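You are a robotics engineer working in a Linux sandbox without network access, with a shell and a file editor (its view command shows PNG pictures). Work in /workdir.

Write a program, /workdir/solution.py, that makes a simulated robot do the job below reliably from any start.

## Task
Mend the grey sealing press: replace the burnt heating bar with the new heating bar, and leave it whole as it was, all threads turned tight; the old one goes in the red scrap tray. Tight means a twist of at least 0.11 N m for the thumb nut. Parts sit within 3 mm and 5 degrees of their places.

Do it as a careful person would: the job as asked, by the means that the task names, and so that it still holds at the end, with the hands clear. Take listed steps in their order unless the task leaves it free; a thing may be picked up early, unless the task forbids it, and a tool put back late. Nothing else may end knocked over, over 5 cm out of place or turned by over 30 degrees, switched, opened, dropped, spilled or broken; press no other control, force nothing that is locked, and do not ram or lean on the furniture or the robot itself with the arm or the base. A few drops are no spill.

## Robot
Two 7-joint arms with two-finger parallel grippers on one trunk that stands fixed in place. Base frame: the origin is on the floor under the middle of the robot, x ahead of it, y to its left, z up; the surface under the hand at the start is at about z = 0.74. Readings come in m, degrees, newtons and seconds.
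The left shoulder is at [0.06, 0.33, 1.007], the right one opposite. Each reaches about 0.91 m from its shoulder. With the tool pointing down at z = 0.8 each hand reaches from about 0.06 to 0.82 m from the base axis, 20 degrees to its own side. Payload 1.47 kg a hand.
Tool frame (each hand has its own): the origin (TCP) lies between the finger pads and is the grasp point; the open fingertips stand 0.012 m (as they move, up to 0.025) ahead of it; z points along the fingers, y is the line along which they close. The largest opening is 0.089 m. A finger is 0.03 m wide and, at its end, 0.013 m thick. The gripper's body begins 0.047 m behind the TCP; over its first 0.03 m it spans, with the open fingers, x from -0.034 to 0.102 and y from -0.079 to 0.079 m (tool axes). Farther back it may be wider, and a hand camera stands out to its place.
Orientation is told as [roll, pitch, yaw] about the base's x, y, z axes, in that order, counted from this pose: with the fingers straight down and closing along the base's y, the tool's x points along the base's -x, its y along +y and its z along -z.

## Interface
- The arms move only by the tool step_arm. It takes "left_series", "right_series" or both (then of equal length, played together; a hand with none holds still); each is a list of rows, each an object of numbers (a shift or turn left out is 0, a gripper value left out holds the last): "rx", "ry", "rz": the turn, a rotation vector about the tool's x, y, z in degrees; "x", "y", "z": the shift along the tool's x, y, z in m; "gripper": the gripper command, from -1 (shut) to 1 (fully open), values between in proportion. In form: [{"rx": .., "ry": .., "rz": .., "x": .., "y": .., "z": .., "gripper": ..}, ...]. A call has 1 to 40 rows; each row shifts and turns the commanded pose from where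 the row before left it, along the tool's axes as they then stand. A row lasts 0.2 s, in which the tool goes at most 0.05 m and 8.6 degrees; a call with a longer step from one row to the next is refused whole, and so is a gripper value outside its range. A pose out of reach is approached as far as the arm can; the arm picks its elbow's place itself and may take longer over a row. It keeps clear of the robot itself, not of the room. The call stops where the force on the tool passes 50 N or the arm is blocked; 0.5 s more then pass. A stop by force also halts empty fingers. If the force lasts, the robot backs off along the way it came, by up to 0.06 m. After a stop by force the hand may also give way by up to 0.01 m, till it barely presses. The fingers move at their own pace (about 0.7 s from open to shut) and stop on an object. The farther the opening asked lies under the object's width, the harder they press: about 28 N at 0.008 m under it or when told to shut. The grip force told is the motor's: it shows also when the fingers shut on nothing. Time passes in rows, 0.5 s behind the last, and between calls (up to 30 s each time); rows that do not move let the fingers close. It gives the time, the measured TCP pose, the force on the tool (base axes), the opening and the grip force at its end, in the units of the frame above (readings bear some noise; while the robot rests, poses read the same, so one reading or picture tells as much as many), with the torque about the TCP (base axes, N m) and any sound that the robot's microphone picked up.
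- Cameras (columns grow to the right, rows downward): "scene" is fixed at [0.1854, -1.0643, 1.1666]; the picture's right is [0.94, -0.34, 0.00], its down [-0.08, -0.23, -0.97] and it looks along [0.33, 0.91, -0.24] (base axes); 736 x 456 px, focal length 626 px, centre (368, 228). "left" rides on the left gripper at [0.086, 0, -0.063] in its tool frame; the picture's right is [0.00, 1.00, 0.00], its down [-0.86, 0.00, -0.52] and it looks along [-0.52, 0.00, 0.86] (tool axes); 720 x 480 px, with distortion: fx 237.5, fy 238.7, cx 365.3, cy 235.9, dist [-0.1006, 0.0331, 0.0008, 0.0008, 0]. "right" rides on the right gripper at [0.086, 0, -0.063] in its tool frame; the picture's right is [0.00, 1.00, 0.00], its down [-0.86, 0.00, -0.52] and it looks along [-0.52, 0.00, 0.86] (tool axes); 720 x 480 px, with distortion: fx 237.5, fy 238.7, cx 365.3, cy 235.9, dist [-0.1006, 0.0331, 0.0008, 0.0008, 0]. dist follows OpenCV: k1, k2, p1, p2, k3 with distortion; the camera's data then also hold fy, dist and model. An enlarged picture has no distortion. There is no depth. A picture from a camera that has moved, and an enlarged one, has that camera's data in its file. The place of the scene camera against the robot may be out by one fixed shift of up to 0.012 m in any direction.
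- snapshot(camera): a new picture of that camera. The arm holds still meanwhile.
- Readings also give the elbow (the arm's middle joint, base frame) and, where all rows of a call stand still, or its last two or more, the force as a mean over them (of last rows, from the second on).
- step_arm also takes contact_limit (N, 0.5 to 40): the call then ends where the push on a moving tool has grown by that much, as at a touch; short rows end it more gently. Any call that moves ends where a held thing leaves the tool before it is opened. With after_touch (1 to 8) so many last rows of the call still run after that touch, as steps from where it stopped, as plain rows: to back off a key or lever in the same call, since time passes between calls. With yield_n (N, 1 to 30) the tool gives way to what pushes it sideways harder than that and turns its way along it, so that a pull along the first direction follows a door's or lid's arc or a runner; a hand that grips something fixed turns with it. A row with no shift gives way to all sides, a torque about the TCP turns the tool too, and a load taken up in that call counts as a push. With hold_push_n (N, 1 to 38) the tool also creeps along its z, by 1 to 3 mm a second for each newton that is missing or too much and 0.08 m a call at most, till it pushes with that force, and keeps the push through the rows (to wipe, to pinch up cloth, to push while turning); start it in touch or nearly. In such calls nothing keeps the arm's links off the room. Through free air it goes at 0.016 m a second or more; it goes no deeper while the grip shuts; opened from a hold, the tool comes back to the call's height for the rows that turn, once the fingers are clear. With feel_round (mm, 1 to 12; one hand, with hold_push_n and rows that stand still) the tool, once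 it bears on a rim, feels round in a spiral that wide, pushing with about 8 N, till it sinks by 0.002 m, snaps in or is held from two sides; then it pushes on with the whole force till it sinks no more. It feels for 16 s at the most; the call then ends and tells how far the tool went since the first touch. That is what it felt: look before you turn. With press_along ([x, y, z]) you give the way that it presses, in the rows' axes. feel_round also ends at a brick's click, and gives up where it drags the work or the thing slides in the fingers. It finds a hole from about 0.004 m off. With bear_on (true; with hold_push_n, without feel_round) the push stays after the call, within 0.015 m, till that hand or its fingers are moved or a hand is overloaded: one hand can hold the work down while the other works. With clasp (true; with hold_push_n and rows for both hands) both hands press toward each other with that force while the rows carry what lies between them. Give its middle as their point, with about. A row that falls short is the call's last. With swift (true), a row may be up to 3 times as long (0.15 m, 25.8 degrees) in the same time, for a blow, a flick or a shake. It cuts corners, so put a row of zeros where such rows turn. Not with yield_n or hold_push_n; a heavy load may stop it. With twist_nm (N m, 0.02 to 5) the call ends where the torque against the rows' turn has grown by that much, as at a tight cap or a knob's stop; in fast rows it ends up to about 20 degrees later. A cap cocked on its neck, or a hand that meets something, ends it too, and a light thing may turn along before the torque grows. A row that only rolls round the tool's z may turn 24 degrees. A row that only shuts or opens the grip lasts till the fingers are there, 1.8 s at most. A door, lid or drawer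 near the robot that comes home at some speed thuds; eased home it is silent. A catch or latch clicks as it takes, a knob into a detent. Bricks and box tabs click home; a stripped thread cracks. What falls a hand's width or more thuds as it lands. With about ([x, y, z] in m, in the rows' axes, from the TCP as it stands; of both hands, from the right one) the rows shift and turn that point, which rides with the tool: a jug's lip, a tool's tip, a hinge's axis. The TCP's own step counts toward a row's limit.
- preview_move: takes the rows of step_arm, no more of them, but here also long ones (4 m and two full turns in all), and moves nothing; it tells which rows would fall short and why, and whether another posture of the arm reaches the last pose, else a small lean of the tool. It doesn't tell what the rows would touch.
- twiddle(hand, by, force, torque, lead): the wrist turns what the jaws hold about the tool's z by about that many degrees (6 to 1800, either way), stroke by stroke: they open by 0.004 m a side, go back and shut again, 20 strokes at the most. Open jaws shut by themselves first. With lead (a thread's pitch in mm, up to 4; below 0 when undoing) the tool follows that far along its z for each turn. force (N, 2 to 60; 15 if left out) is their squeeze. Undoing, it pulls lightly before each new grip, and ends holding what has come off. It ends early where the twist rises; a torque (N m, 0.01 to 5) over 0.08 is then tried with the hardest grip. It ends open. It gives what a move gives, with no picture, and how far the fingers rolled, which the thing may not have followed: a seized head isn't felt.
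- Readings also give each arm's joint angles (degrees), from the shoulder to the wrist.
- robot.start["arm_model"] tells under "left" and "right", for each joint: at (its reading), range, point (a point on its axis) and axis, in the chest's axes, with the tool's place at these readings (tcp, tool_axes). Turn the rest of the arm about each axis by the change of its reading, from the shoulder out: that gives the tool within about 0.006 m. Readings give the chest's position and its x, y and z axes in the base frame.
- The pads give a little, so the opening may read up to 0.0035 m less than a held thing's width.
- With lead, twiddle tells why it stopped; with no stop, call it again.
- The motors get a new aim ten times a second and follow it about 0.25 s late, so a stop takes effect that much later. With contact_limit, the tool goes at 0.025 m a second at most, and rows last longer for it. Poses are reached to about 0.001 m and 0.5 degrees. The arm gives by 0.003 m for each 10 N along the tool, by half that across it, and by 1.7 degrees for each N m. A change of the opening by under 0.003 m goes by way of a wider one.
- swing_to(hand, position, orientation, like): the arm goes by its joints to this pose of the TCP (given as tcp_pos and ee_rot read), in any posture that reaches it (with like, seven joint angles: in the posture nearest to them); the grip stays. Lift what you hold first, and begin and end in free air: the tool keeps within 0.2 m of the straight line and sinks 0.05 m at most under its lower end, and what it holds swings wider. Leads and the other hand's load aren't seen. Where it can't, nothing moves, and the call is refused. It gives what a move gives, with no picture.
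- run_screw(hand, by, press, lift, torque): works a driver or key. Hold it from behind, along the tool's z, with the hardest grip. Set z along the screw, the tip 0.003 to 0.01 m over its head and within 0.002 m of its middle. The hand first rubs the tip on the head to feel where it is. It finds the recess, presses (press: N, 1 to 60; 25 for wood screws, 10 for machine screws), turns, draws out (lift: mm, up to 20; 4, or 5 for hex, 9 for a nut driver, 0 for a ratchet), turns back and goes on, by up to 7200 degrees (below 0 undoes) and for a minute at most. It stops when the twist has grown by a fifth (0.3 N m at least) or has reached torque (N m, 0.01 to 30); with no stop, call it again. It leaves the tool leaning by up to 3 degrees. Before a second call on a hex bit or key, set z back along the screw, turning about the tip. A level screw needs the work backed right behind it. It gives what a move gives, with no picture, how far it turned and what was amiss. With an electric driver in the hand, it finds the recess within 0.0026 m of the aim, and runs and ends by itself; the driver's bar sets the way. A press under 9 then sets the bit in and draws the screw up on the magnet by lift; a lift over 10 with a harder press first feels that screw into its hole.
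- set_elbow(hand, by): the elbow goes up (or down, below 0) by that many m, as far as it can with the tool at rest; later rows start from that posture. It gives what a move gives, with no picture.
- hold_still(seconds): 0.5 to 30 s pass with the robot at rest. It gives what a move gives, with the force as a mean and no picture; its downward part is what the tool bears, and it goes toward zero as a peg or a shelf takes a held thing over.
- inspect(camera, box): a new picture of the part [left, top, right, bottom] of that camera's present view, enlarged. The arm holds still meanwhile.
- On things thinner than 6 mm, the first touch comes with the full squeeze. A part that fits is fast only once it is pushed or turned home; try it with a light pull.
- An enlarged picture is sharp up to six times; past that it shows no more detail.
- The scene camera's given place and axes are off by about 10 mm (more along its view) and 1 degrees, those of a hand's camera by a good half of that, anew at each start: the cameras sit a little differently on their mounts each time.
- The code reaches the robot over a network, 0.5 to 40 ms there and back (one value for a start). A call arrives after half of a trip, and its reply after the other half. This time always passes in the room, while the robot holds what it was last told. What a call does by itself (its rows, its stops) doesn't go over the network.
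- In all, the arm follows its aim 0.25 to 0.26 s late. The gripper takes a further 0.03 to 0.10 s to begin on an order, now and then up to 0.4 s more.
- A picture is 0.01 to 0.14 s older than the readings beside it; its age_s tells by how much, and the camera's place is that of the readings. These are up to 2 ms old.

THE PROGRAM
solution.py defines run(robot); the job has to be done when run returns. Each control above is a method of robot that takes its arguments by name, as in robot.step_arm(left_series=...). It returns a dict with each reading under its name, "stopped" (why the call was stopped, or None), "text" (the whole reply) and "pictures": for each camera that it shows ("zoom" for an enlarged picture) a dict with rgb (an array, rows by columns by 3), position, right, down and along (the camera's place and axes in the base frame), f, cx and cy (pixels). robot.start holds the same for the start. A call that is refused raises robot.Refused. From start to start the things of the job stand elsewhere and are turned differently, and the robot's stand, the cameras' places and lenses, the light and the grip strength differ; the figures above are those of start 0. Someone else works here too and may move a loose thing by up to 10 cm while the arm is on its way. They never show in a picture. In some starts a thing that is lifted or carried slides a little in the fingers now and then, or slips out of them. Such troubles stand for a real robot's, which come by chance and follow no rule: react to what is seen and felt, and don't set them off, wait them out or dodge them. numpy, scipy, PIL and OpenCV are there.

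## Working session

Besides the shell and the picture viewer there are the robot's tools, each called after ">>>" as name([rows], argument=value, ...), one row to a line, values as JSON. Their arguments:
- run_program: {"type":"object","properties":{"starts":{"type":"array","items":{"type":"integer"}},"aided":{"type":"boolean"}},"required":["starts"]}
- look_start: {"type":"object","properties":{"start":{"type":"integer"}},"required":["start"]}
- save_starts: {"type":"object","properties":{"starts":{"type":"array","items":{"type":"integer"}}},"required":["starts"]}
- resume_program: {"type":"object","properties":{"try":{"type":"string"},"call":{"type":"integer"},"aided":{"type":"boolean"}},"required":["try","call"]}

Start 0 reads:
time_s: 0.0
left_tcp_pos: [0.4549, 0.2657, 1.0221]
left_ee_rot: [0.0, 0.0, 0.0]
left_contact_force: [0.2, -0.3, -1.0]
left_torque: [0.02, 0.01, 0.01]
left_gripper_width: 0.0888
left_grip_force: 0.1
left_joint angles: [74.4, -28.7, -53.9, 122.4, -23.5, 76.7, -150.1]
left_elbow: [0.0693, 0.4509, 1.2796]
right_tcp_pos: [0.442, -0.1373, 1.0179]
right_ee_rot: [0.0, 0.0, 0.0]
right_contact_force: [-0.3, 0.9, 0.0]
right_torque: [0.01, -0.04, 0.01]
right_gripper_width: 0.0887
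right_grip_force: 0.1
right_joint angles: [57.1, -11.0, -28.0, 118.8, -5.4, 71.0, -148.7]
right_elbow: [0.0733, -0.3536, 1.3039]
chest position: [-0.0001, -0.0002, 1.0069]
chest axes: [[1.0, 0.0004, 0.0], [-0.0004, 1.0, 0.0], [0.0, 0.0, 1.0]]
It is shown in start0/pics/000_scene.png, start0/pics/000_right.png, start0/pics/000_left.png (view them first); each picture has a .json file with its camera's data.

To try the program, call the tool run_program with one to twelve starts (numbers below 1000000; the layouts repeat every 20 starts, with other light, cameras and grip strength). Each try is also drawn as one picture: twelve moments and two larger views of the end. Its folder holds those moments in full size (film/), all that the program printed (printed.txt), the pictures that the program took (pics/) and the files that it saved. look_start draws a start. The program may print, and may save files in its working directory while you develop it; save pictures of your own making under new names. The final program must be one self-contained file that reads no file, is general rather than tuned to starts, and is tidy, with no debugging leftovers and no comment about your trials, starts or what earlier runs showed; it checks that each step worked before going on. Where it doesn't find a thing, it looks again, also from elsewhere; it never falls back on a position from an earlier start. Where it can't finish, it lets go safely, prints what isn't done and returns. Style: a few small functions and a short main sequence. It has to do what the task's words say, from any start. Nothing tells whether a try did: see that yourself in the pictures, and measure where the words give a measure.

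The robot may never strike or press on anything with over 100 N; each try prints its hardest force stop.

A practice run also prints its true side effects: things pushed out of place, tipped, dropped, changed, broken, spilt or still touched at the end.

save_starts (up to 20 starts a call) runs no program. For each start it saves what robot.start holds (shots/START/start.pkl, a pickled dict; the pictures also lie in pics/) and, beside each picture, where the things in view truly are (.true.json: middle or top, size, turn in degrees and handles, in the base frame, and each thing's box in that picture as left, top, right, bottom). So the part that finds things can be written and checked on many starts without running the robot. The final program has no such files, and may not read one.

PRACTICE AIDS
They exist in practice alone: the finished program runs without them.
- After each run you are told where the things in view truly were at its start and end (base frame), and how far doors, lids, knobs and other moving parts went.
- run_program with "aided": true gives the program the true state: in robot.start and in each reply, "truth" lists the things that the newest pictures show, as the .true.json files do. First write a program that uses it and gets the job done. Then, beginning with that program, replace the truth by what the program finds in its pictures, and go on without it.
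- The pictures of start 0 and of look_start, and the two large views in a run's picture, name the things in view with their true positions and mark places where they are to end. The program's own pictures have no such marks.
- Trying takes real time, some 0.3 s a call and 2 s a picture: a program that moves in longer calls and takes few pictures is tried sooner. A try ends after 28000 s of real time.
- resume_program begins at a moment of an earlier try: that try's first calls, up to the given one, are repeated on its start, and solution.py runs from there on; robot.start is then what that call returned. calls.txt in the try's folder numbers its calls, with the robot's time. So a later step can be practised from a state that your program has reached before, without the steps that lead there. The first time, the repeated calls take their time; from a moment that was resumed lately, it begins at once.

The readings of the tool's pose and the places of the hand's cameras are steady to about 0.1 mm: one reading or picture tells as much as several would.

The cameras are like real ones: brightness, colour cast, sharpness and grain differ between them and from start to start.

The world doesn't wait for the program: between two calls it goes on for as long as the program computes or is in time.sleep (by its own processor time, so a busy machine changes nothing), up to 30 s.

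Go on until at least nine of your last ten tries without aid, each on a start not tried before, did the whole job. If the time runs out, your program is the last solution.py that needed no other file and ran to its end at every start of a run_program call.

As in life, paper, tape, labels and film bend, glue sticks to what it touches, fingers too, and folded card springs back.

```bash
cd /workdir; ls -laR . | head -50; cat start0/pics/*.json; nproc; free -g; python3 -V; pip list 2>/dev/null | head -50
```

```text
.:
total 16
drwxr-xr-x  4 agent agent 4096 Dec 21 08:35 .
drwxr-xr-x 22 root  root  4096 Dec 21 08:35 ..
drwxr-xr-x  2 agent agent 4096 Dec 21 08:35 pics
drwxr-xr-x  3 agent agent 4096 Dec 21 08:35 start0

./pics:
total 8
drwxr-xr-x 2 agent agent 4096 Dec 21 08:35 .
drwxr-xr-x 4 agent agent 4096 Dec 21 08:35 ..

./start0:
total 12
drwxr-xr-x 3 agent agent 4096 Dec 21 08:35 .
drwxr-xr-x 4 agent agent 4096 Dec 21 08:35 ..
drwxr-xr-x 2 agent agent 4096 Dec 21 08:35 pics

./start0/pics:
total 1316
drwxr-xr-x 2 agent agent   4096 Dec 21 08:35 .
drwxr-xr-x 3 agent agent   4096 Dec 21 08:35 ..
-rw-r--r-- 1 agent agent    275 Jan  1  1970 000_left.json
-rw-r--r-- 1 agent agent 413733 Jan  1  1970 000_left.png
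-rw-r--r-- 1 agent agent    276 Jan  1  1970 000_right.json
-rw-r--r-- 1 agent agent 445273 Jan  1  1970 000_right.png
-rw-r--r-- 1 agent agent    198 Jan  1  1970 000_scene.json
-rw-r--r-- 1 agent agent 462824 Jan  1  1970 000_scene.png
{"position": [0.3689, 0.2658, 1.0863], "right": [-0.0002, 1.0, -0.0008], "down": [0.8555, 0.0006, 0.5178], "along": [0.5178, -0.0007, -0.8555], "f": 237.5, "cx": 365.3, "cy": 235.9, "fy": 238.7, "dist": [-0.1006, 0.0331, 0.0008, 0.0008, 0], "model": "radial", "age_s": 0.029}{"position": [0.3562, -0.1378, 1.0806], "right": [-0.0006, 1.0, -0.0009], "down": [0.8559, 0.0009, 0.5171], "along": [0.5171, -0.0004, -0.8559], "f": 237.5, "cx": 365.3, "cy": 235.9, "fy": 238.7, "dist": [-0.1006, 0.0331, 0.0008, 0.0008, 0], "model": "radial", "age_s": 0.032}{"position": [0.1854, -1.0643, 1.1666], "right": [0.9415, -0.337, 0.0], "down": [-0.0812, -0.2268, -0.9705], "along": [0.3271, 0.9138, -0.2409], "f": 626.4, "cx": 368.0, "cy": 228.0, "age_s": 0.074}2
               total        used        free      shared  buff/cache   available
Mem:               3           0           3           0           0           3
Swap:              0           0           0
Python 3.13.15
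```

View /workdir/start0/pics/000_scene.png

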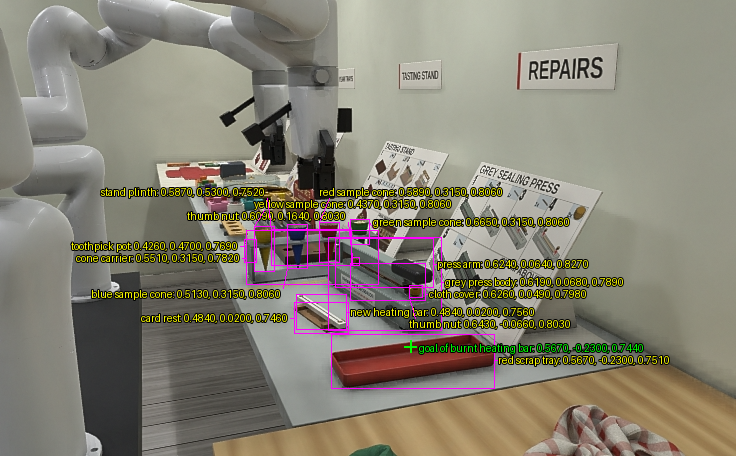

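View /workdir/start0/pics/000_right.png

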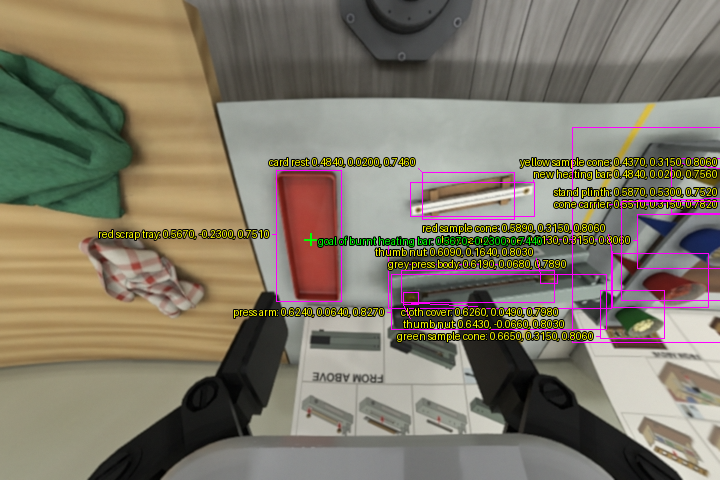

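View /workdir/start0/pics/000_left.png

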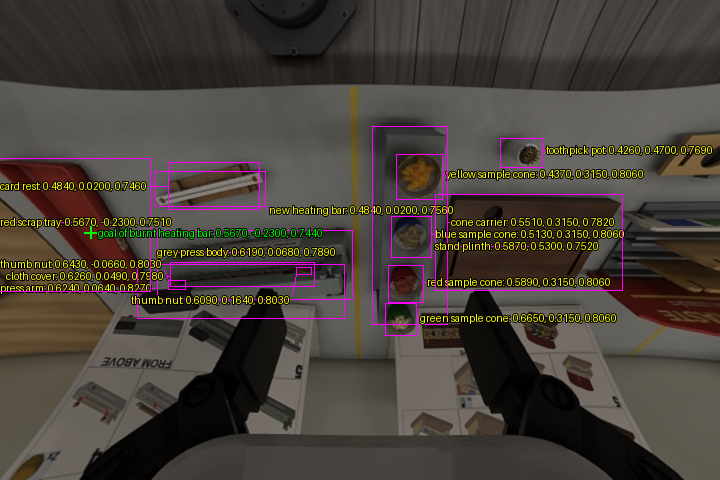

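>>> save_starts(starts=[0,1,2,3,4,5,6,7,8,9,10,11,12,13,14,15,16,17,18,19])

```text
shots/0: start.pkl, pics/000_scene.true.json, pics/000_right.true.json, pics/000_left.true.json
shots/1: start.pkl, pics/000_scene.true.json, pics/000_right.true.json, pics/000_left.true.json
shots/2: start.pkl, pics/000_scene.true.json, pics/000_right.true.json, pics/000_left.true.json
shots/3: start.pkl, pics/000_scene.true.json, pics/000_right.true.json, pics/000_left.true.json
shots/4: start.pkl, pics/000_scene.true.json, pics/000_right.true.json, pics/000_left.true.json
shots/5: start.pkl, pics/000_scene.true.json, pics/000_right.true.json, pics/000_left.true.json
shots/6: start.pkl, pics/000_scene.true.json, pics/000_right.true.json, pics/000_left.true.json
shots/7: start.pkl, pics/000_scene.true.json, pics/000_right.true.json, pics/000_left.true.json
shots/8: start.pkl, pics/000_scene.true.json, pics/000_right.true.json, pics/000_left.true.json
shots/9: start.pkl, pics/000_scene.true.json, pics/000_right.true.json, pics/000_left.true.json
shots/10: start.pkl, pics/000_scene.true.json, pics/000_right.true.json, pics/000_left.true.json
shots/11: start.pkl, pics/000_scene.true.json, pics/000_right.true.json, pics/000_left.true.json
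shots/12: start.pkl, pics/000_scene.true.json, pics/000_right.true.json, pics/000_left.true.json
shots/13: start.pkl, pics/000_scene.true.json, pics/000_right.true.json, pics/000_left.true.json
shots/14: start.pkl, pics/000_scene.true.json, pics/000_right.true.json, pics/000_left.true.json
shots/15: start.pkl, pics/000_scene.true.json, pics/000_right.true.json, pics/000_left.true.json
shots/16: start.pkl, pics/000_scene.true.json, pics/000_right.true.json, pics/000_left.true.json
shots/17: start.pkl, pics/000_scene.true.json, pics/000_right.true.json, pics/000_left.true.json
shots/18: start.pkl, pics/000_scene.true.json, pics/000_right.true.json, pics/000_left.true.json
shots/19: start.pkl, pics/000_scene.true.json, pics/000_right.true.json, pics/000_left.true.json
```

```bash
cd /workdir; ls -R shots | head -30; cat shots/0/pics/*scene.true.json; python3 -c "
import numpy, scipy, PIL, cv2; print(numpy.__version__, scipy.__version__, PIL.__version__, cv2.__version__)"
```

```text
shots:
0
1
10
11
12
13
14
15
16
17
18
19
2
3
4
5
6
7
8
9

shots/0:
pics
start.pkl

shots/0/pics:
000_left.json
000_left.png
000_left.true.json
{"time_s": 0.0, "things": [{"name": "grey press body", "centre": [0.619, 0.068, 0.789], "size": [0.332, 0.088, 0.099], "yaw": -82.0, "tilt": 0, "foot_top_z": [0.74, 0.839], "box": [328, 237, 441, 330]}, {"name": "new heating bar", "centre": [0.484, 0.02, 0.756], "size": [0.184, 0.014, 0.009], "yaw": -79.0, "tilt": 0, "foot_top_z": [0.752, 0.761], "box": [296, 294, 346, 329]}, {"name": "cloth cover", "centre": [0.626, 0.049, 0.798], "size": [0.258, 0.025, 0.012], "yaw": -82.0, "tilt": 0, "foot_top_z": [0.792, 0.804], "box": [350, 263, 425, 300]}, {"name": "press arm", "centre": [0.624, 0.064, 0.827], "size": [0.33, 0.052, 0.045], "yaw": -82.0, "tilt": 0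, "foot_top_z": [0.804, 0.849], "box": [335, 238, 433, 287]}, {"name": "thumb nut", "centre": [0.609, 0.164, 0.803], "size": [0.023, 0.023, 0.016], "yaw": -82.0, "tilt": 0, "foot_top_z": [0.795, 0.811], "box": [352, 257, 359, 265]}, {"name": "thumb nut", "centre": [0.643, -0.066, 0.803], "size": [0.023, 0.023, 0.016], "yaw": -82.0, "tilt": 0, "foot_top_z": [0.795, 0.811], "box": [409, 285, 422, 297]}, {"name": "scrap tray", "top": [0.567, -0.23, 0.744], "size": [0.239, 0.079], "yaw": 178.0}, {"name": "yellow sample cone", "centre": [0.437, 0.315, 0.806], "size": [0.046, 0.046, 0.1], "yaw": -90.0, "tilt": 0, "foot_top_z": [0.756, 0.856], "box": [254, 226, 274, 271]}, {"name": "blue sample cone", "centre": [0.513, 0.315, 0.806], "size": [0.046, 0.046, 0.1], "yaw": -90.0, "tilt": 0, "foot_top_z": [0.756, 0.856], "box": [287, 224, 307, 268]}, {"name": "red sample cone", "centre": [0.589, 0.315, 0.806], "size": [0.046, 0.046, 0.1], "yaw": -90.0, "tilt": 0, "foot_top_z": [0.756, 0.856], "box": [319, 222, 339, 262]}, {"name": "cone carrier", "centre": [0.551, 0.315, 0.782], "size": [0.08, 0.3, 0.085], "yaw": -90.0, "tilt": 0, "foot_top_z": [0.74, 0.825], "box": [246, 230, 378, 284]}, {"name": "green sample cone", "centre": [0.665, 0.315, 0.806], "size": [0.046, 0.046, 0.1], "yaw": -90.0, "tilt": 0, "foot_top_z": [0.756, 0.856], "box": [350, 219, 369, 244]}, {"name": "red scrap tray", "centre": [0.567, -0.23, 0.751], "size": [0.245, 0.085, 0.022], "yaw": 178.0, "tilt": 0, "foot_top_z": [0.74, 0.762], "box": [331, 334, 494, 388]}, {"name": "card rest", "centre": [0.484, 0.02, 0.746], "size": [0.14, 0.044, 0.012], "yaw": -79.0, "tilt": 0, "foot_top_z": [0.74, 0.752], "box": [294, 302, 348, 333]}, {"name": "toothpick pot", "centre": [0.426, 0.47, 0.769], "size": [0.028, 0.028, 0.058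], "yaw": -90.0, "tilt": 0, "foot_top_z": [0.74, 0.798], "box": [244, 239, 256, 262]}, {"name": "stand plinth", "centre": [0.587, 0.53, 0.752], "size": [0.27, 0.177, 0.024], "yaw": -90.0, "tilt": 0, "foot_top_z": [0.74, 0.764], "box": [271, 229, 351, 265]}]}2.3.5 1.16.1 12.3.0 4.12.0
```

```bash
cd /workdir; cat > summ.py <<'E'
import json,pickle,glob
for s in range(20):
    d={}
    for c in ['scene','left','right']:
        for t in json.load(open(f'shots/{s}/pics/000_{c}.true.json'))['things']:
            k=(t['name'],tuple(t.get('centre',t.get('top'))))
            d.setdefault(k,[t,''])[1]+=c[0]
    st=pickle.load(open(f'shots/{s}/start.pkl','rb'))
    print('---',s,st['left_tcp_pos'],st['right_tcp_pos'],st['pictures']['scene']['position'], st['chest position'] if 'chest position' in st else '')
    for k,(t,c) in sorted(d.items()):
        if any(w in k[0] for w in ['press','heating','cover','nut','red scrap','rest']): print('  ',k[0],k[1],t['size'],t['yaw'],c)
    print('   other:',[ (k[0],k[1][:2]) for k in d if not any(w in k[0] for w in ['press','heating','cover','nut','scrap','rest'])])
print(st.keys())
E
python3 summ.py
```

```text
--- 0 [0.4549, 0.2657, 1.0221] [0.442, -0.1373, 1.0179] [ 0.1854 -1.0643  1.1666] [-0.0001, -0.0002, 1.0069]
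   card rest (0.484, 0.02, 0.746) [0.14, 0.044, 0.012] -79.0 slr
   cloth cover (0.626, 0.049, 0.798) [0.258, 0.025, 0.012] -82.0 slr
   grey press body (0.619, 0.068, 0.789) [0.332, 0.088, 0.099] -82.0 slr
   new heating bar (0.484, 0.02, 0.756) [0.184, 0.014, 0.009] -79.0 slr
   press arm (0.624, 0.064, 0.827) [0.33, 0.052, 0.045] -82.0 slr
   red scrap tray (0.567, -0.23, 0.751) [0.245, 0.085, 0.022] 178.0 slr
   thumb nut (0.609, 0.164, 0.803) [0.023, 0.023, 0.016] -82.0 slr
   thumb nut (0.643, -0.066, 0.803) [0.023, 0.023, 0.016] -82.0 slr
   other: [('yellow sample cone', (0.437, 0.315)), ('blue sample cone', (0.513, 0.315)), ('red sample cone', (0.589, 0.315)), ('cone carrier', (0.551, 0.315)), ('green sample cone', (0.665, 0.315)), ('toothpick pot', (0.426, 0.47)), ('stand plinth', (0.587, 0.53))]
--- 1 [0.3914, 0.2467, 1.0524] [0.451, -0.1039, 1.0063] [-0.1682 -0.8024  1.3695] [0.0001, 0.0002, 1.0069]
   card rest (0.385, 0.078, 0.746) [0.14, 0.044, 0.012] -96.0 slr
   cloth cover (0.546, 0.083, 0.798) [0.258, 0.025, 0.012] -77.0 slr
   grey press body (0.537, 0.101, 0.789) [0.332, 0.088, 0.099] -77.0 slr
   new heating bar (0.385, 0.078, 0.756) [0.184, 0.014, 0.009] -96.0 slr
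   press arm (0.542, 0.097, 0.827) [0.33, 0.052, 0.045] -77.0 slr
   red scrap tray (0.496, -0.171, 0.751) [0.245, 0.085, 0.022] 162.0 slr
   thumb nut (0.52, 0.196, 0.803) [0.023, 0.023, 0.016] -77.0 slr
   thumb nut (0.572, -0.03, 0.803) [0.023, 0.023, 0.016] -77.0 slr
   other: [('yellow sample cone', (0.387, 0.365)), ('blue sample cone', (0.463, 0.365)), ('red sample cone', (0.539, 0.365)), ('cone carrier', (0.501, 0.365)), ('green sample cone', (0.615, 0.365)), ('leaflet', (0.789, -0.05)), ('toothpick pot', (0.376, 0.52))]
--- 2 [0.438, 0.1496, 1.0552] [0.3933, -0.2441, 1.0719] [0.2405 0.7177 1.3156] [-0.0001, 0.0001, 1.0069]
   card rest (0.47, 0.267, 0.746) [0.14, 0.044, 0.012] -112.0 slr
   cloth cover (0.613, -0.07, 0.798) [0.258, 0.025, 0.012] -105.0 slr
   grey press body (0.614, -0.05, 0.789) [0.332, 0.088, 0.099] -105.0 slr
   new heating bar (0.47, 0.267, 0.756) [0.184, 0.014, 0.009] -112.0 slr
   press arm (0.617, -0.056, 0.827) [0.33, 0.052, 0.045] -105.0 slr
   red scrap tray (0.46, -0.033, 0.751) [0.245, 0.085, 0.022] -87.0 slr
   thumb nut (0.582, -0.182, 0.803) [0.023, 0.023, 0.016] -105.0 slr
   thumb nut (0.643, 0.042, 0.803) [0.023, 0.023, 0.016] -105.0 slr
   other: [('yellow sample cone', (0.437, 0.415)), ('blue sample cone', (0.513, 0.415)), ('red sample cone', (0.589, 0.415)), ('green t-shirt', (0.406, -0.485)), ('cone carrier', (0.551, 0.415)), ('green sample cone', (0.665, 0.415)), ('leaflet', (0.821, 0.084))]
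--- 3 [0.3808, 0.0904, 1.0882] [0.3461, -0.1831, 1.1088] [ 0.1281 -0.6497  1.3145] [0.0, 0.0, 1.007]
   card rest (0.474, 0.069, 0.746) [0.14, 0.044, 0.012] -62.0 slr
   cloth cover (0.619, -0.061, 0.798) [0.258, 0.025, 0.012] -88.0 slr
   grey press body (0.615, -0.041, 0.789) [0.332, 0.088, 0.099] -88.0 slr
   new heating bar (0.474, 0.069, 0.756) [0.184, 0.014, 0.009] -62.0 slr
   press arm (0.619, -0.046, 0.827) [0.33, 0.052, 0.045] -88.0 slr
   red scrap tray (0.442, -0.162, 0.751) [0.245, 0.085, 0.022] -59.0 slr
   thumb nut (0.616, 0.055, 0.803) [0.023, 0.023, 0.016] -88.0 slr
   thumb nut (0.623, -0.177, 0.803) [0.023, 0.023, 0.016] -88.0 slr
   other: [('yellow sample cone', (0.387, 0.315)), ('blue sample cone', (0.463, 0.315)), ('red sample cone', (0.539, 0.315)), ('cone carrier', (0.501, 0.315)), ('green sample cone', (0.615, 0.315))]
--- 4 [0.3479, 0.1797, 1.101] [0.5892, -0.2697, 0.999] [-0.0408 -1.0094  1.0962] [-0.0, -0.0, 1.007]
   card rest (0.491, 0.153, 0.746) [0.14, 0.044, 0.012] -75.0 slr
   cloth cover (0.616, 0.012, 0.798) [0.258, 0.025, 0.012] -88.0 slr
   grey press body (0.612, 0.032, 0.789) [0.332, 0.088, 0.099] -88.0 slr
   new heating bar (0.491, 0.153, 0.756) [0.184, 0.014, 0.009] -75.0 slr
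   press arm (0.616, 0.027, 0.827) [0.33, 0.052, 0.045] -88.0 slr
   red scrap tray (0.434, -0.154, 0.751) [0.245, 0.085, 0.022] -90.0 slr
   thumb nut (0.612, 0.128, 0.803) [0.023, 0.023, 0.016] -88.0 slr
   thumb nut (0.621, -0.104, 0.803) [0.023, 0.023, 0.016] -88.0 slr
   other: [('yellow sample cone', (0.437, 0.315)), ('blue sample cone', (0.513, 0.315)), ('leaflet', (0.84, -0.043)), ('red checked tea towel', (0.643, -0.567)), ('red sample cone', (0.589, 0.315)), ('cone carrier', (0.551, 0.315)), ('green t-shirt', (0.406, -0.585))]
--- 5 [0.369, 0.2793, 1.0722] [0.4525, -0.097, 1.0447] [ 0.1121 -0.7602  1.5172] [-0.0001, 0.0001, 1.0068]
   card rest (0.449, 0.296, 0.746) [0.14, 0.044, 0.012] -111.0 slr
   cloth cover (0.619, 0.091, 0.798) [0.258, 0.025, 0.012] -75.0 slr
   grey press body (0.61, 0.109, 0.789) [0.332, 0.088, 0.099] -75.0 slr
   new heating bar (0.449, 0.296, 0.756) [0.184, 0.014, 0.009] -111.0 slr
   press arm (0.616, 0.106, 0.827) [0.33, 0.052, 0.045] -75.0 slr
   red scrap tray (0.436, -0.018, 0.751) [0.245, 0.085, 0.022] -101.0 slr
   thumb nut (0.589, 0.203, 0.803) [0.023, 0.023, 0.016] -75.0 slr
   thumb nut (0.65, -0.021, 0.803) [0.023, 0.023, 0.016] -75.0 slr
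   other: [('yellow sample cone', (0.437, 0.465)), ('blue sample cone', (0.513, 0.465)), ('red sample cone', (0.589, 0.465)), ('cone carrier', (0.551, 0.465)), ('green sample cone', (0.665, 0.465)), ('green t-shirt', (0.406, -0.435))]
--- 6 [0.4081, 0.2185, 1.0523] [0.4394, -0.1451, 1.0464] [0.0791 0.6692 1.093 ] [-0.0, 0.0003, 1.0069]
   card rest (0.493, 0.186, 0.746) [0.14, 0.044, 0.012] -89.0 slr
   cloth cover (0.611, 0.044, 0.798) [0.258, 0.025, 0.012] -93.0 slr
   grey press body (0.608, 0.064, 0.789) [0.332, 0.088, 0.099] -93.0 slr
   new heating bar (0.493, 0.186, 0.756) [0.184, 0.014, 0.009] -89.0 slr
   press arm (0.612, 0.059, 0.827) [0.33, 0.052, 0.045] -93.0 slr
   red scrap tray (0.486, -0.091, 0.751) [0.245, 0.085, 0.022] -88.0 slr
   thumb nut (0.606, -0.072, 0.803) [0.023, 0.023, 0.016] -93.0 slr
   thumb nut (0.616, 0.16, 0.803) [0.023, 0.023, 0.016] -93.0 slr
   other: [('yellow sample cone', (0.487, 0.415)), ('blue sample cone', (0.563, 0.415)), ('red sample cone', (0.639, 0.415)), ('cone carrier', (0.601, 0.415)), ('green sample cone', (0.715, 0.415)), ('green t-shirt', (0.456, -0.485))]
--- 7 [0.4267, 0.1787, 1.0197] [0.4224, -0.1895, 1.0847] [0.1443 0.7234 1.059 ] [0.0001, -0.0, 1.007]
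   card rest (0.408, 0.205, 0.746) [0.14, 0.044, 0.012] -121.0 slr
   cloth cover (0.56, -0.004, 0.798) [0.258, 0.025, 0.012] -91.0 slr
   grey press body (0.557, 0.016, 0.789) [0.332, 0.088, 0.099] -91.0 slr
   new heating bar (0.408, 0.205, 0.756) [0.184, 0.014, 0.009] -121.0 slr
   press arm (0.561, 0.011, 0.827) [0.33, 0.052, 0.045] -91.0 slr
   red scrap tray (0.416, -0.105, 0.751) [0.245, 0.085, 0.022] -102.0 slr
   thumb nut (0.557, -0.12, 0.803) [0.023, 0.023, 0.016] -91.0 slr
   thumb nut (0.563, 0.112, 0.803) [0.023, 0.023, 0.016] -91.0 slr
   other: [('blue sample cone', (0.463, 0.365)), ('yellow sample cone', (0.387, 0.365)), ('red sample cone', (0.539, 0.365)), ('cone carrier', (0.501, 0.365)), ('green sample cone', (0.615, 0.365)), ('leaflet', (0.753, 0.017)), ('toothpick pot', (0.376, 0.52))]
--- 8 [0.44, 0.3027, 1.0091] [0.433, -0.1641, 1.0711] [ 0.2847 -0.6099  1.1814] [-0.0002, 0.0001, 1.007]
   card rest (0.433, 0.285, 0.746) [0.14, 0.044, 0.012] -112.0 slr
   cloth cover (0.603, 0.056, 0.798) [0.258, 0.025, 0.012] -75.0 slr
   grey press body (0.594, 0.074, 0.789) [0.332, 0.088, 0.099] -75.0 slr
   new heating bar (0.433, 0.285, 0.756) [0.184, 0.014, 0.009] -112.0 slr
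   press arm (0.599, 0.071, 0.827) [0.33, 0.052, 0.045] -75.0 slr
   red scrap tray (0.432, 0.001, 0.751) [0.245, 0.085, 0.022] -98.0 slr
   thumb nut (0.573, 0.168, 0.803) [0.023, 0.023, 0.016] -75.0 slr
   thumb nut (0.633, -0.056, 0.803) [0.023, 0.023, 0.016] -75.0 slr
   other: [('yellow sample cone', (0.437, 0.465)), ('blue sample cone', (0.513, 0.465)), ('red sample cone', (0.589, 0.465)), ('cone carrier', (0.551, 0.465)), ('green sample cone', (0.665, 0.465)), ('toothpick pot', (0.426, 0.62)), ('green t-shirt', (0.406, -0.435))]
--- 9 [0.4183, 0.1982, 1.0497] [0.3741, -0.1165, 1.092] [ 0.1918 -0.7478  1.6811] [-0.0, 0.0001, 1.007]
   card rest (0.46, 0.223, 0.746) [0.14, 0.044, 0.012] -79.0 slr
   cloth cover (0.635, -0.018, 0.798) [0.258, 0.025, 0.012] -72.0 slr
   grey press body (0.625, 0.0, 0.789) [0.332, 0.088, 0.099] -72.0 slr
   new heating bar (0.46, 0.223, 0.756) [0.184, 0.014, 0.009] -79.0 slr
   press arm (0.631, -0.004, 0.827) [0.33, 0.052, 0.045] -72.0 slr
   red scrap tray (0.464, -0.042, 0.751) [0.245, 0.085, 0.022] -91.0 slr
   thumb nut (0.599, 0.092, 0.803) [0.023, 0.023, 0.016] -72.0 slr
   thumb nut (0.672, -0.128, 0.803) [0.023, 0.023, 0.016] -72.0 slr
   other: [('yellow sample cone', (0.437, 0.415)), ('blue sample cone', (0.513, 0.415)), ('red sample cone', (0.589, 0.415)), ('cone carrier', (0.551, 0.415)), ('green sample cone', (0.665, 0.415))]
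--- 10 [0.4312, 0.1677, 1.0745] [0.4325, -0.1656, 1.0445] [ 0.141  -0.6382  1.2469] [0.0001, 0.0, 1.0071]
   card rest (0.378, 0.194, 0.746) [0.14, 0.044, 0.012] -103.0 slr
   cloth cover (0.545, -0.029, 0.798) [0.258, 0.025, 0.012] -88.0 slr
   grey press body (0.541, -0.009, 0.789) [0.332, 0.088, 0.099] -88.0 slr
   new heating bar (0.378, 0.194, 0.756) [0.184, 0.014, 0.009] -103.0 slr
   press arm (0.545, -0.014, 0.827) [0.33, 0.052, 0.045] -88.0 slr
   red scrap tray (0.399, -0.106, 0.751) [0.245, 0.085, 0.022] -82.0 slr
   thumb nut (0.542, 0.087, 0.803) [0.023, 0.023, 0.016] -88.0 slr
   thumb nut (0.548, -0.145, 0.803) [0.023, 0.023, 0.016] -88.0 slr
   other: [('blue sample cone', (0.463, 0.365)), ('yellow sample cone', (0.387, 0.365)), ('red sample cone', (0.539, 0.365)), ('cone carrier', (0.501, 0.365)), ('green sample cone', (0.615, 0.365)), ('leaflet', (0.749, -0.009))]
--- 11 [0.3774, 0.1045, 1.0969] [0.3831, -0.2597, 1.109] [ 0.1061 -0.7087  1.0888] [-0.0, -0.0001, 1.0069]
   card rest (0.4, 0.204, 0.746) [0.14, 0.044, 0.012] -69.0 slr
   cloth cover (0.586, -0.103, 0.798) [0.258, 0.025, 0.012] -74.0 slr
   grey press body (0.576, -0.085, 0.789) [0.332, 0.088, 0.099] -74.0 slr
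   new heating bar (0.4, 0.204, 0.756) [0.184, 0.014, 0.009] -69.0 slr
   press arm (0.581, -0.089, 0.827) [0.33, 0.052, 0.045] -74.0 slr
   red scrap tray (0.388, -0.113, 0.751) [0.245, 0.085, 0.022] -96.0 slr
   thumb nut (0.553, 0.008, 0.803) [0.023, 0.023, 0.016] -74.0 slr
   thumb nut (0.618, -0.214, 0.803) [0.023, 0.023, 0.016] -74.0 slr
   other: [('yellow sample cone', (0.387, 0.365)), ('blue sample cone', (0.463, 0.365)), ('red sample cone', (0.539, 0.365)), ('cone carrier', (0.501, 0.365)), ('green t-shirt', (0.356, -0.535)), ('green sample cone', (0.615, 0.365))]
--- 12 [0.4158, 0.2036, 1.0924] [0.4731, -0.131, 1.0523] [0.1448 1.0014 1.2316] [0.0001, 0.0, 1.007]
   card rest (0.399, -0.007, 0.746) [0.14, 0.044, 0.012] -92.0 slr
   cloth cover (0.584, 0.051, 0.798) [0.258, 0.025, 0.012] -107.0 slr
   grey press body (0.586, 0.071, 0.789) [0.332, 0.088, 0.099] -107.0 slr
   new heating bar (0.399, -0.007, 0.756) [0.184, 0.014, 0.009] -92.0 slr
   press arm (0.588, 0.065, 0.827) [0.33, 0.052, 0.045] -107.0 slr
   red scrap tray (0.58, -0.212, 0.751) [0.245, 0.085, 0.022] 172.0 slr
   thumb nut (0.551, -0.06, 0.803) [0.023, 0.023, 0.016] -107.0 slr
   thumb nut (0.617, 0.162, 0.803) [0.023, 0.023, 0.016] -107.0 slr
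   other: [('yellow sample cone', (0.437, 0.315)), ('blue sample cone', (0.513, 0.315)), ('red sample cone', (0.589, 0.315)), ('cone carrier', (0.551, 0.315)), ('green sample cone', (0.665, 0.315)), ('toothpick pot', (0.426, 0.47)), ('leaflet', (0.85, -0.051))]
--- 13 [0.4403, 0.1429, 1.0267] [0.5425, -0.2895, 1.0061] [0.145  0.7107 1.1071] [0.0, -0.0001, 1.0068]
   card rest (0.523, 0.215, 0.746) [0.14, 0.044, 0.012] -125.0 slr
   cloth cover (0.619, -0.074, 0.798) [0.258, 0.025, 0.012] -97.0 slr
   grey press body (0.618, -0.053, 0.789) [0.332, 0.088, 0.099] -97.0 slr
   new heating bar (0.523, 0.215, 0.756) [0.184, 0.014, 0.009] -125.0 slr
   press arm (0.621, -0.059, 0.827) [0.33, 0.052, 0.045] -97.0 slr
   red scrap tray (0.437, -0.089, 0.751) [0.245, 0.085, 0.022] -89.0 slr
   thumb nut (0.605, -0.189, 0.803) [0.023, 0.023, 0.016] -97.0 slr
   thumb nut (0.634, 0.041, 0.803) [0.023, 0.023, 0.016] -97.0 slr
   other: [('yellow sample cone', (0.437, 0.365)), ('blue sample cone', (0.513, 0.365)), ('red sample cone', (0.589, 0.365)), ('red checked tea towel', (0.643, -0.517)), ('cone carrier', (0.551, 0.365)), ('green t-shirt', (0.406, -0.535)), ('green sample cone', (0.665, 0.365))]
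--- 14 [0.4451, 0.1273, 1.0173] [0.3794, -0.2651, 1.1089] [ 0.0322 -0.7169  1.0592] [-0.0001, 0.0, 1.007]
   card rest (0.524, 0.164, 0.746) [0.14, 0.044, 0.012] -113.0 slr
   cloth cover (0.582, -0.135, 0.798) [0.258, 0.025, 0.012] -84.0 slr
   grey press body (0.576, -0.116, 0.789) [0.332, 0.088, 0.099] -84.0 slr
   new heating bar (0.524, 0.164, 0.756) [0.184, 0.014, 0.009] -113.0 slr
   press arm (0.581, -0.12, 0.827) [0.33, 0.052, 0.045] -84.0 slr
   red scrap tray (0.415, -0.141, 0.751) [0.245, 0.085, 0.022] -90.0 slr
   thumb nut (0.571, -0.02, 0.803) [0.023, 0.023, 0.016] -84.0 slr
   thumb nut (0.593, -0.251, 0.803) [0.023, 0.023, 0.016] -84.0 slr
   other: [('yellow sample cone', (0.437, 0.315)), ('blue sample cone', (0.513, 0.315)), ('red sample cone', (0.589, 0.315)), ('cone carrier', (0.551, 0.315)), ('green sample cone', (0.665, 0.315)), ('toothpick pot', (0.426, 0.47))]
--- 15 [0.4161, 0.203, 1.0641] [0.4349, -0.1583, 1.0308] [-0.0929  1.0034  1.2874] [-0.0, 0.0001, 1.0069]
   card rest (0.358, 0.16, 0.746) [0.14, 0.044, 0.012] -80.0 slr
   cloth cover (0.536, 0.05, 0.798) [0.258, 0.025, 0.012] -98.0 slr
   grey press body (0.535, 0.07, 0.789) [0.332, 0.088, 0.099] -98.0 slr
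   new heating bar (0.358, 0.16, 0.756) [0.184, 0.014, 0.009] -80.0 slr
   press arm (0.538, 0.065, 0.827) [0.33, 0.052, 0.045] -98.0 slr
   red scrap tray (0.385, -0.085, 0.751) [0.245, 0.085, 0.022] -87.0 slr
   thumb nut (0.52, -0.065, 0.803) [0.023, 0.023, 0.016] -98.0 slr
   thumb nut (0.553, 0.165, 0.803) [0.023, 0.023, 0.016] -98.0 slr
   other: [('yellow sample cone', (0.387, 0.365)), ('blue sample cone', (0.463, 0.365)), ('red sample cone', (0.539, 0.365)), ('cone carrier', (0.501, 0.365)), ('green sample cone', (0.615, 0.365)), ('leaflet', (0.759, -0.06)), ('toothpick pot', (0.376, 0.52))]
--- 16 [0.3808, 0.0902, 1.0676] [0.4811, -0.3162, 1.0494] [ 0.0394 -1.0607  1.2549] [0.0001, 0.0, 1.0067]
   card rest (0.371, 0.13, 0.746) [0.14, 0.044, 0.012] -101.0 slr
   cloth cover (0.561, -0.1, 0.798) [0.258, 0.025, 0.012] -73.0 slr
   grey press body (0.551, -0.082, 0.789) [0.332, 0.088, 0.099] -73.0 slr
   new heating bar (0.371, 0.13, 0.756) [0.184, 0.014, 0.009] -101.0 slr
   press arm (0.557, -0.085, 0.827) [0.33, 0.052, 0.045] -73.0 slr
   red scrap tray (0.381, -0.155, 0.751) [0.245, 0.085, 0.022] -90.0 slr
   thumb nut (0.526, 0.011, 0.803) [0.023, 0.023, 0.016] -73.0 slr
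   thumb nut (0.596, -0.21, 0.803) [0.023, 0.023, 0.016] -73.0 slr
   other: [('yellow sample cone', (0.387, 0.315)), ('blue sample cone', (0.463, 0.315)), ('red sample cone', (0.539, 0.315)), ('cone carrier', (0.501, 0.315)), ('red checked tea towel', (0.593, -0.567)), ('green sample cone', (0.615, 0.315)), ('green t-shirt', (0.356, -0.585))]
--- 17 [0.3613, 0.1513, 1.0845] [0.4242, -0.1851, 1.0792] [ 0.2223 -0.6846  1.128 ] [0.0001, 0.0, 1.0069]
   card rest (0.393, 0.1, 0.746) [0.14, 0.044, 0.012] -84.0 slr
   cloth cover (0.625, -0.056, 0.798) [0.258, 0.025, 0.012] -87.0 slr
   grey press body (0.62, -0.036, 0.789) [0.332, 0.088, 0.099] -87.0 slr
   new heating bar (0.393, 0.1, 0.756) [0.184, 0.014, 0.009] -84.0 slr
   press arm (0.624, -0.041, 0.827) [0.33, 0.052, 0.045] -87.0 slr
   red scrap tray (0.496, -0.097, 0.751) [0.245, 0.085, 0.022] 91.0 slr
   thumb nut (0.619, 0.06, 0.803) [0.023, 0.023, 0.016] -87.0 slr
   thumb nut (0.631, -0.172, 0.803) [0.023, 0.023, 0.016] -87.0 slr
   other: [('yellow sample cone', (0.387, 0.365)), ('blue sample cone', (0.463, 0.365)), ('red sample cone', (0.539, 0.365)), ('cone carrier', (0.501, 0.365)), ('green sample cone', (0.615, 0.365))]
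--- 18 [0.3726, 0.1204, 1.0977] [0.4249, -0.1838, 1.0744] [0.2864 0.6414 1.4081] [0.0, 0.0, 1.0069]
   card rest (0.392, 0.204, 0.746) [0.14, 0.044, 0.012] -67.0 slr
   cloth cover (0.569, -0.028, 0.798) [0.258, 0.025, 0.012] -109.0 slr
   grey press body (0.572, -0.008, 0.789) [0.332, 0.088, 0.099] -109.0 slr
   new heating bar (0.392, 0.204, 0.756) [0.184, 0.014, 0.009] -67.0 slr
   press arm (0.574, -0.014, 0.827) [0.33, 0.052, 0.045] -109.0 slr
   red scrap tray (0.38, -0.093, 0.751) [0.245, 0.085, 0.022] -89.0 slr
   thumb nut (0.532, -0.138, 0.803) [0.023, 0.023, 0.016] -109.0 slr
   thumb nut (0.606, 0.082, 0.803) [0.023, 0.023, 0.016] -109.0 slr
   other: [('yellow sample cone', (0.387, 0.365)), ('blue sample cone', (0.463, 0.365)), ('red sample cone', (0.539, 0.365)), ('cone carrier', (0.501, 0.365)), ('green sample cone', (0.615, 0.365))]
--- 19 [0.3586, 0.1575, 1.1058] [0.4287, -0.1744, 1.0752] [ 0.3679 -0.7794  1.0391] [-0.0, 0.0001, 1.0069]
   card rest (0.407, 0.139, 0.746) [0.14, 0.044, 0.012] -62.0 slr
   cloth cover (0.601, 0.002, 0.798) [0.258, 0.025, 0.012] -74.0 slr
   grey press body (0.591, 0.02, 0.789) [0.332, 0.088, 0.099] -74.0 slr
   new heating bar (0.407, 0.139, 0.756) [0.184, 0.014, 0.009] -62.0 slr
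   press arm (0.597, 0.016, 0.827) [0.33, 0.052, 0.045] -74.0 slr
   red scrap tray (0.404, -0.126, 0.751) [0.245, 0.085, 0.022] -103.0 slr
   thumb nut (0.568, 0.113, 0.803) [0.023, 0.023, 0.016] -74.0 slr
   thumb nut (0.633, -0.11, 0.803) [0.023, 0.023, 0.016] -74.0 slr
   other: [('yellow sample cone', (0.387, 0.365)), ('blue sample cone', (0.463, 0.365)), ('red sample cone', (0.539, 0.365)), ('cone carrier', (0.501, 0.365)), ('green sample cone', (0.615, 0.365))]
dict_keys(['stopped', 'text', 'time_s', 'left_tcp_pos', 'left_ee_rot', 'left_contact_force', 'left_torque', 'left_gripper_width', 'left_grip_force', 'left_joint angles', 'left_elbow', 'right_tcp_pos', 'right_ee_rot', 'right_contact_force', 'right_torque', 'right_gripper_width', 'right_grip_force', 'right_joint angles', 'right_elbow', 'chest position', 'chest axes', 'pictures', 'arm_model'])
```

```bash
cd /workdir; python3 -c "
from PIL import Image
for k in range(2):
  W=Image.new('RGB',(736*3,456*4))
  for i in range(10):
    W.paste(Image.open(f'shots/{k*10+i}/pics/000_scene.png'),((i%3)*736,(i//3)*456))
  W.save(f'm_scene{k}.png')
"
```

```text
(no output)
```

View /workdir/m_scene0.png

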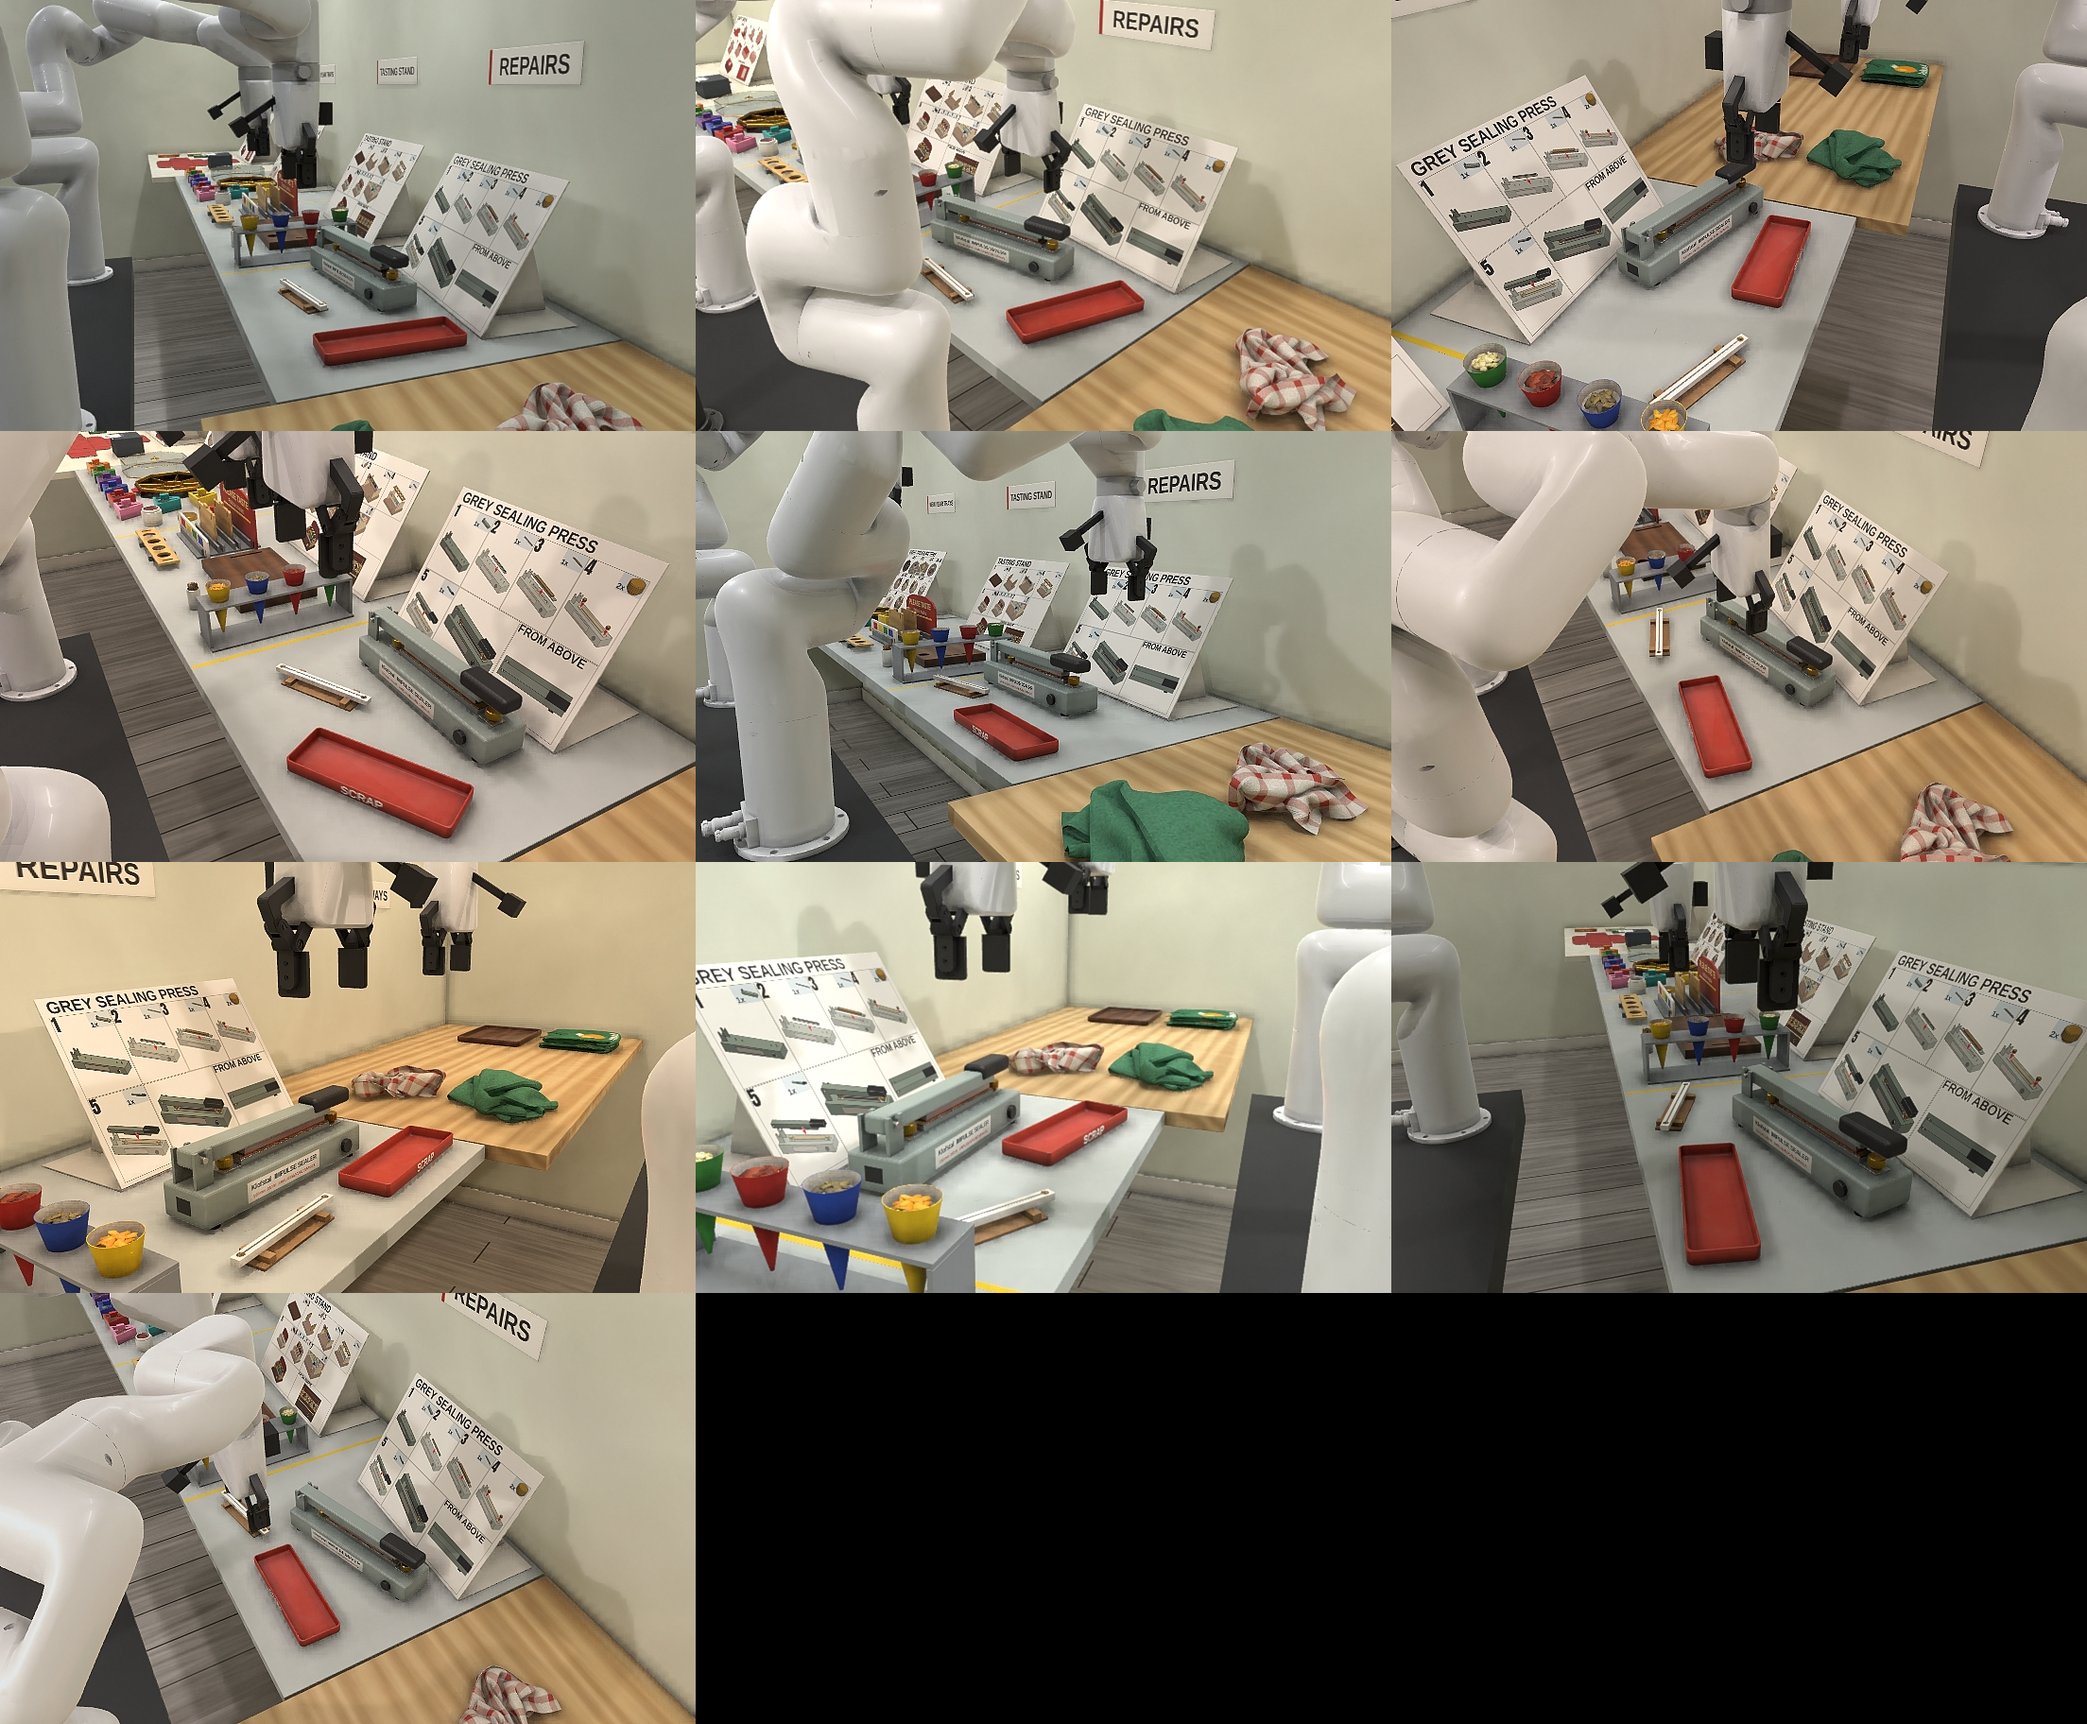

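```bash
cd /workdir; python3 -c "
import pickle
st=pickle.load(open('shots/0/start.pkl','rb'))
print(st['text']); print(st['arm_model']); print({k:v for k,v in st['pictures']['left'].items() if k!='rgb'})
"
```

```text
time_s: 0.0
left_tcp_pos: [0.4549, 0.2657, 1.0221]
left_ee_rot: [0.0, 0.0, 0.0]
left_contact_force: [0.2, -0.3, -1.0]
left_torque: [0.02, 0.01, 0.01]
left_gripper_width: 0.0888
left_grip_force: 0.1
left_joint angles: [74.4, -28.7, -53.9, 122.4, -23.5, 76.7, -150.1]
left_elbow: [0.0693, 0.4509, 1.2796]
right_tcp_pos: [0.442, -0.1373, 1.0179]
right_ee_rot: [0.0, 0.0, 0.0]
right_contact_force: [-0.3, 0.9, 0.0]
right_torque: [0.01, -0.04, 0.01]
right_gripper_width: 0.0887
right_grip_force: 0.1
right_joint angles: [57.1, -11.0, -28.0, 118.8, -5.4, 71.0, -148.7]
right_elbow: [0.0733, -0.3536, 1.3039]
chest position: [-0.0001, -0.0002, 1.0069]
chest axes: [[1.0, 0.0004, 0.0], [-0.0004, 1.0, 0.0], [0.0, 0.0, 1.0]]
{'left': {'at': [74.44, -28.69, -53.94, 122.36, -23.52, 76.65, -150.11], 'range': [[-175.0, 175.0], [-116.0, 118.0], [-175.0, 175.0], [-3.0, 181.0], [-175.0, 175.0], [-95.0, 178.0], [-175.0, 175.0]], 'point': [[0.06, 0.33, 0.0], [0.06, 0.33, 0.0], [0.0223, 0.4655, 0.257], [0.0704, 0.4508, 0.2719], [0.389, 0.3035, 0.262], [0.389, 0.3035, 0.262], [0.455, 0.2656, 0.165]], 'axis': [[0.0, 0.0, -1.0], [0.9633, 0.2683, 0.0], [0.1288, -0.4625, -0.8772], [0.3768, 0.8411, -0.3881], [-0.8438, 0.4845, 0.2308], [0.498, 0.8672, 0.0002], [-0.0002, -0.0002, 1.0]], 'slides': [False, False, False, False, False, False, False], 'tcp': [0.455, 0.2657, 0.0152], 'tool_axes': [[-1.0, -0.0004, -0.0002], [-0.0004, 1.0, 0.0002], [0.0002, 0.0002, -1.0]]}, 'right': {'at': [57.12, -11.0, -28.02, 118.85, -5.45, 70.97, -148.7], 'range': [[-175.0, 175.0], [-116.0, 118.0], [-175.0, 175.0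], [-3.0, 181.0], [-175.0, 175.0], [-95.0, 178.0], [-175.0, 175.0]], 'point': [[0.06, -0.33, 0.0], [0.06, -0.33, 0.0], [0.0296, -0.377, 0.2876], [0.0751, -0.3521, 0.2965], [0.377, -0.177, 0.2577], [0.377, -0.177, 0.2577], [0.4419, -0.1375, 0.1607]], 'axis': [[0.0, 0.0, 1.0], [-0.8398, 0.5428, 0.0], [-0.1036, -0.1603, 0.9816], [-0.491, 0.8665, 0.0897], [0.8076, 0.4914, -0.326], [-0.5198, 0.8543, -0.0001], [0.0, -0.0001, -1.0]], 'slides': [False, False, False, False, False, False, False], 'tcp': [0.4419, -0.1376, 0.0109], 'tool_axes': [[-1.0, -0.0003, 0.0], [-0.0003, 1.0, -0.0001], [0.0, -0.0001, -1.0]]}}
{'position': array([0.3689, 0.2658, 1.0863]), 'right': array([-2.e-04,  1.e+00, -8.e-04]), 'down': array([8.555e-01, 6.000e-04, 5.178e-01]), 'along': array([ 5.178e-01, -7.000e-04, -8.555e-01]), 'f': 237.5, 'cx': 365.3, 'cy': 235.9, 'fy': 238.7, 'dist': array([-0.1006,  0.0331,  0.0008,  0.0008,  0.    ]), 'model': 'radial', 'age_s': 0.029}
```

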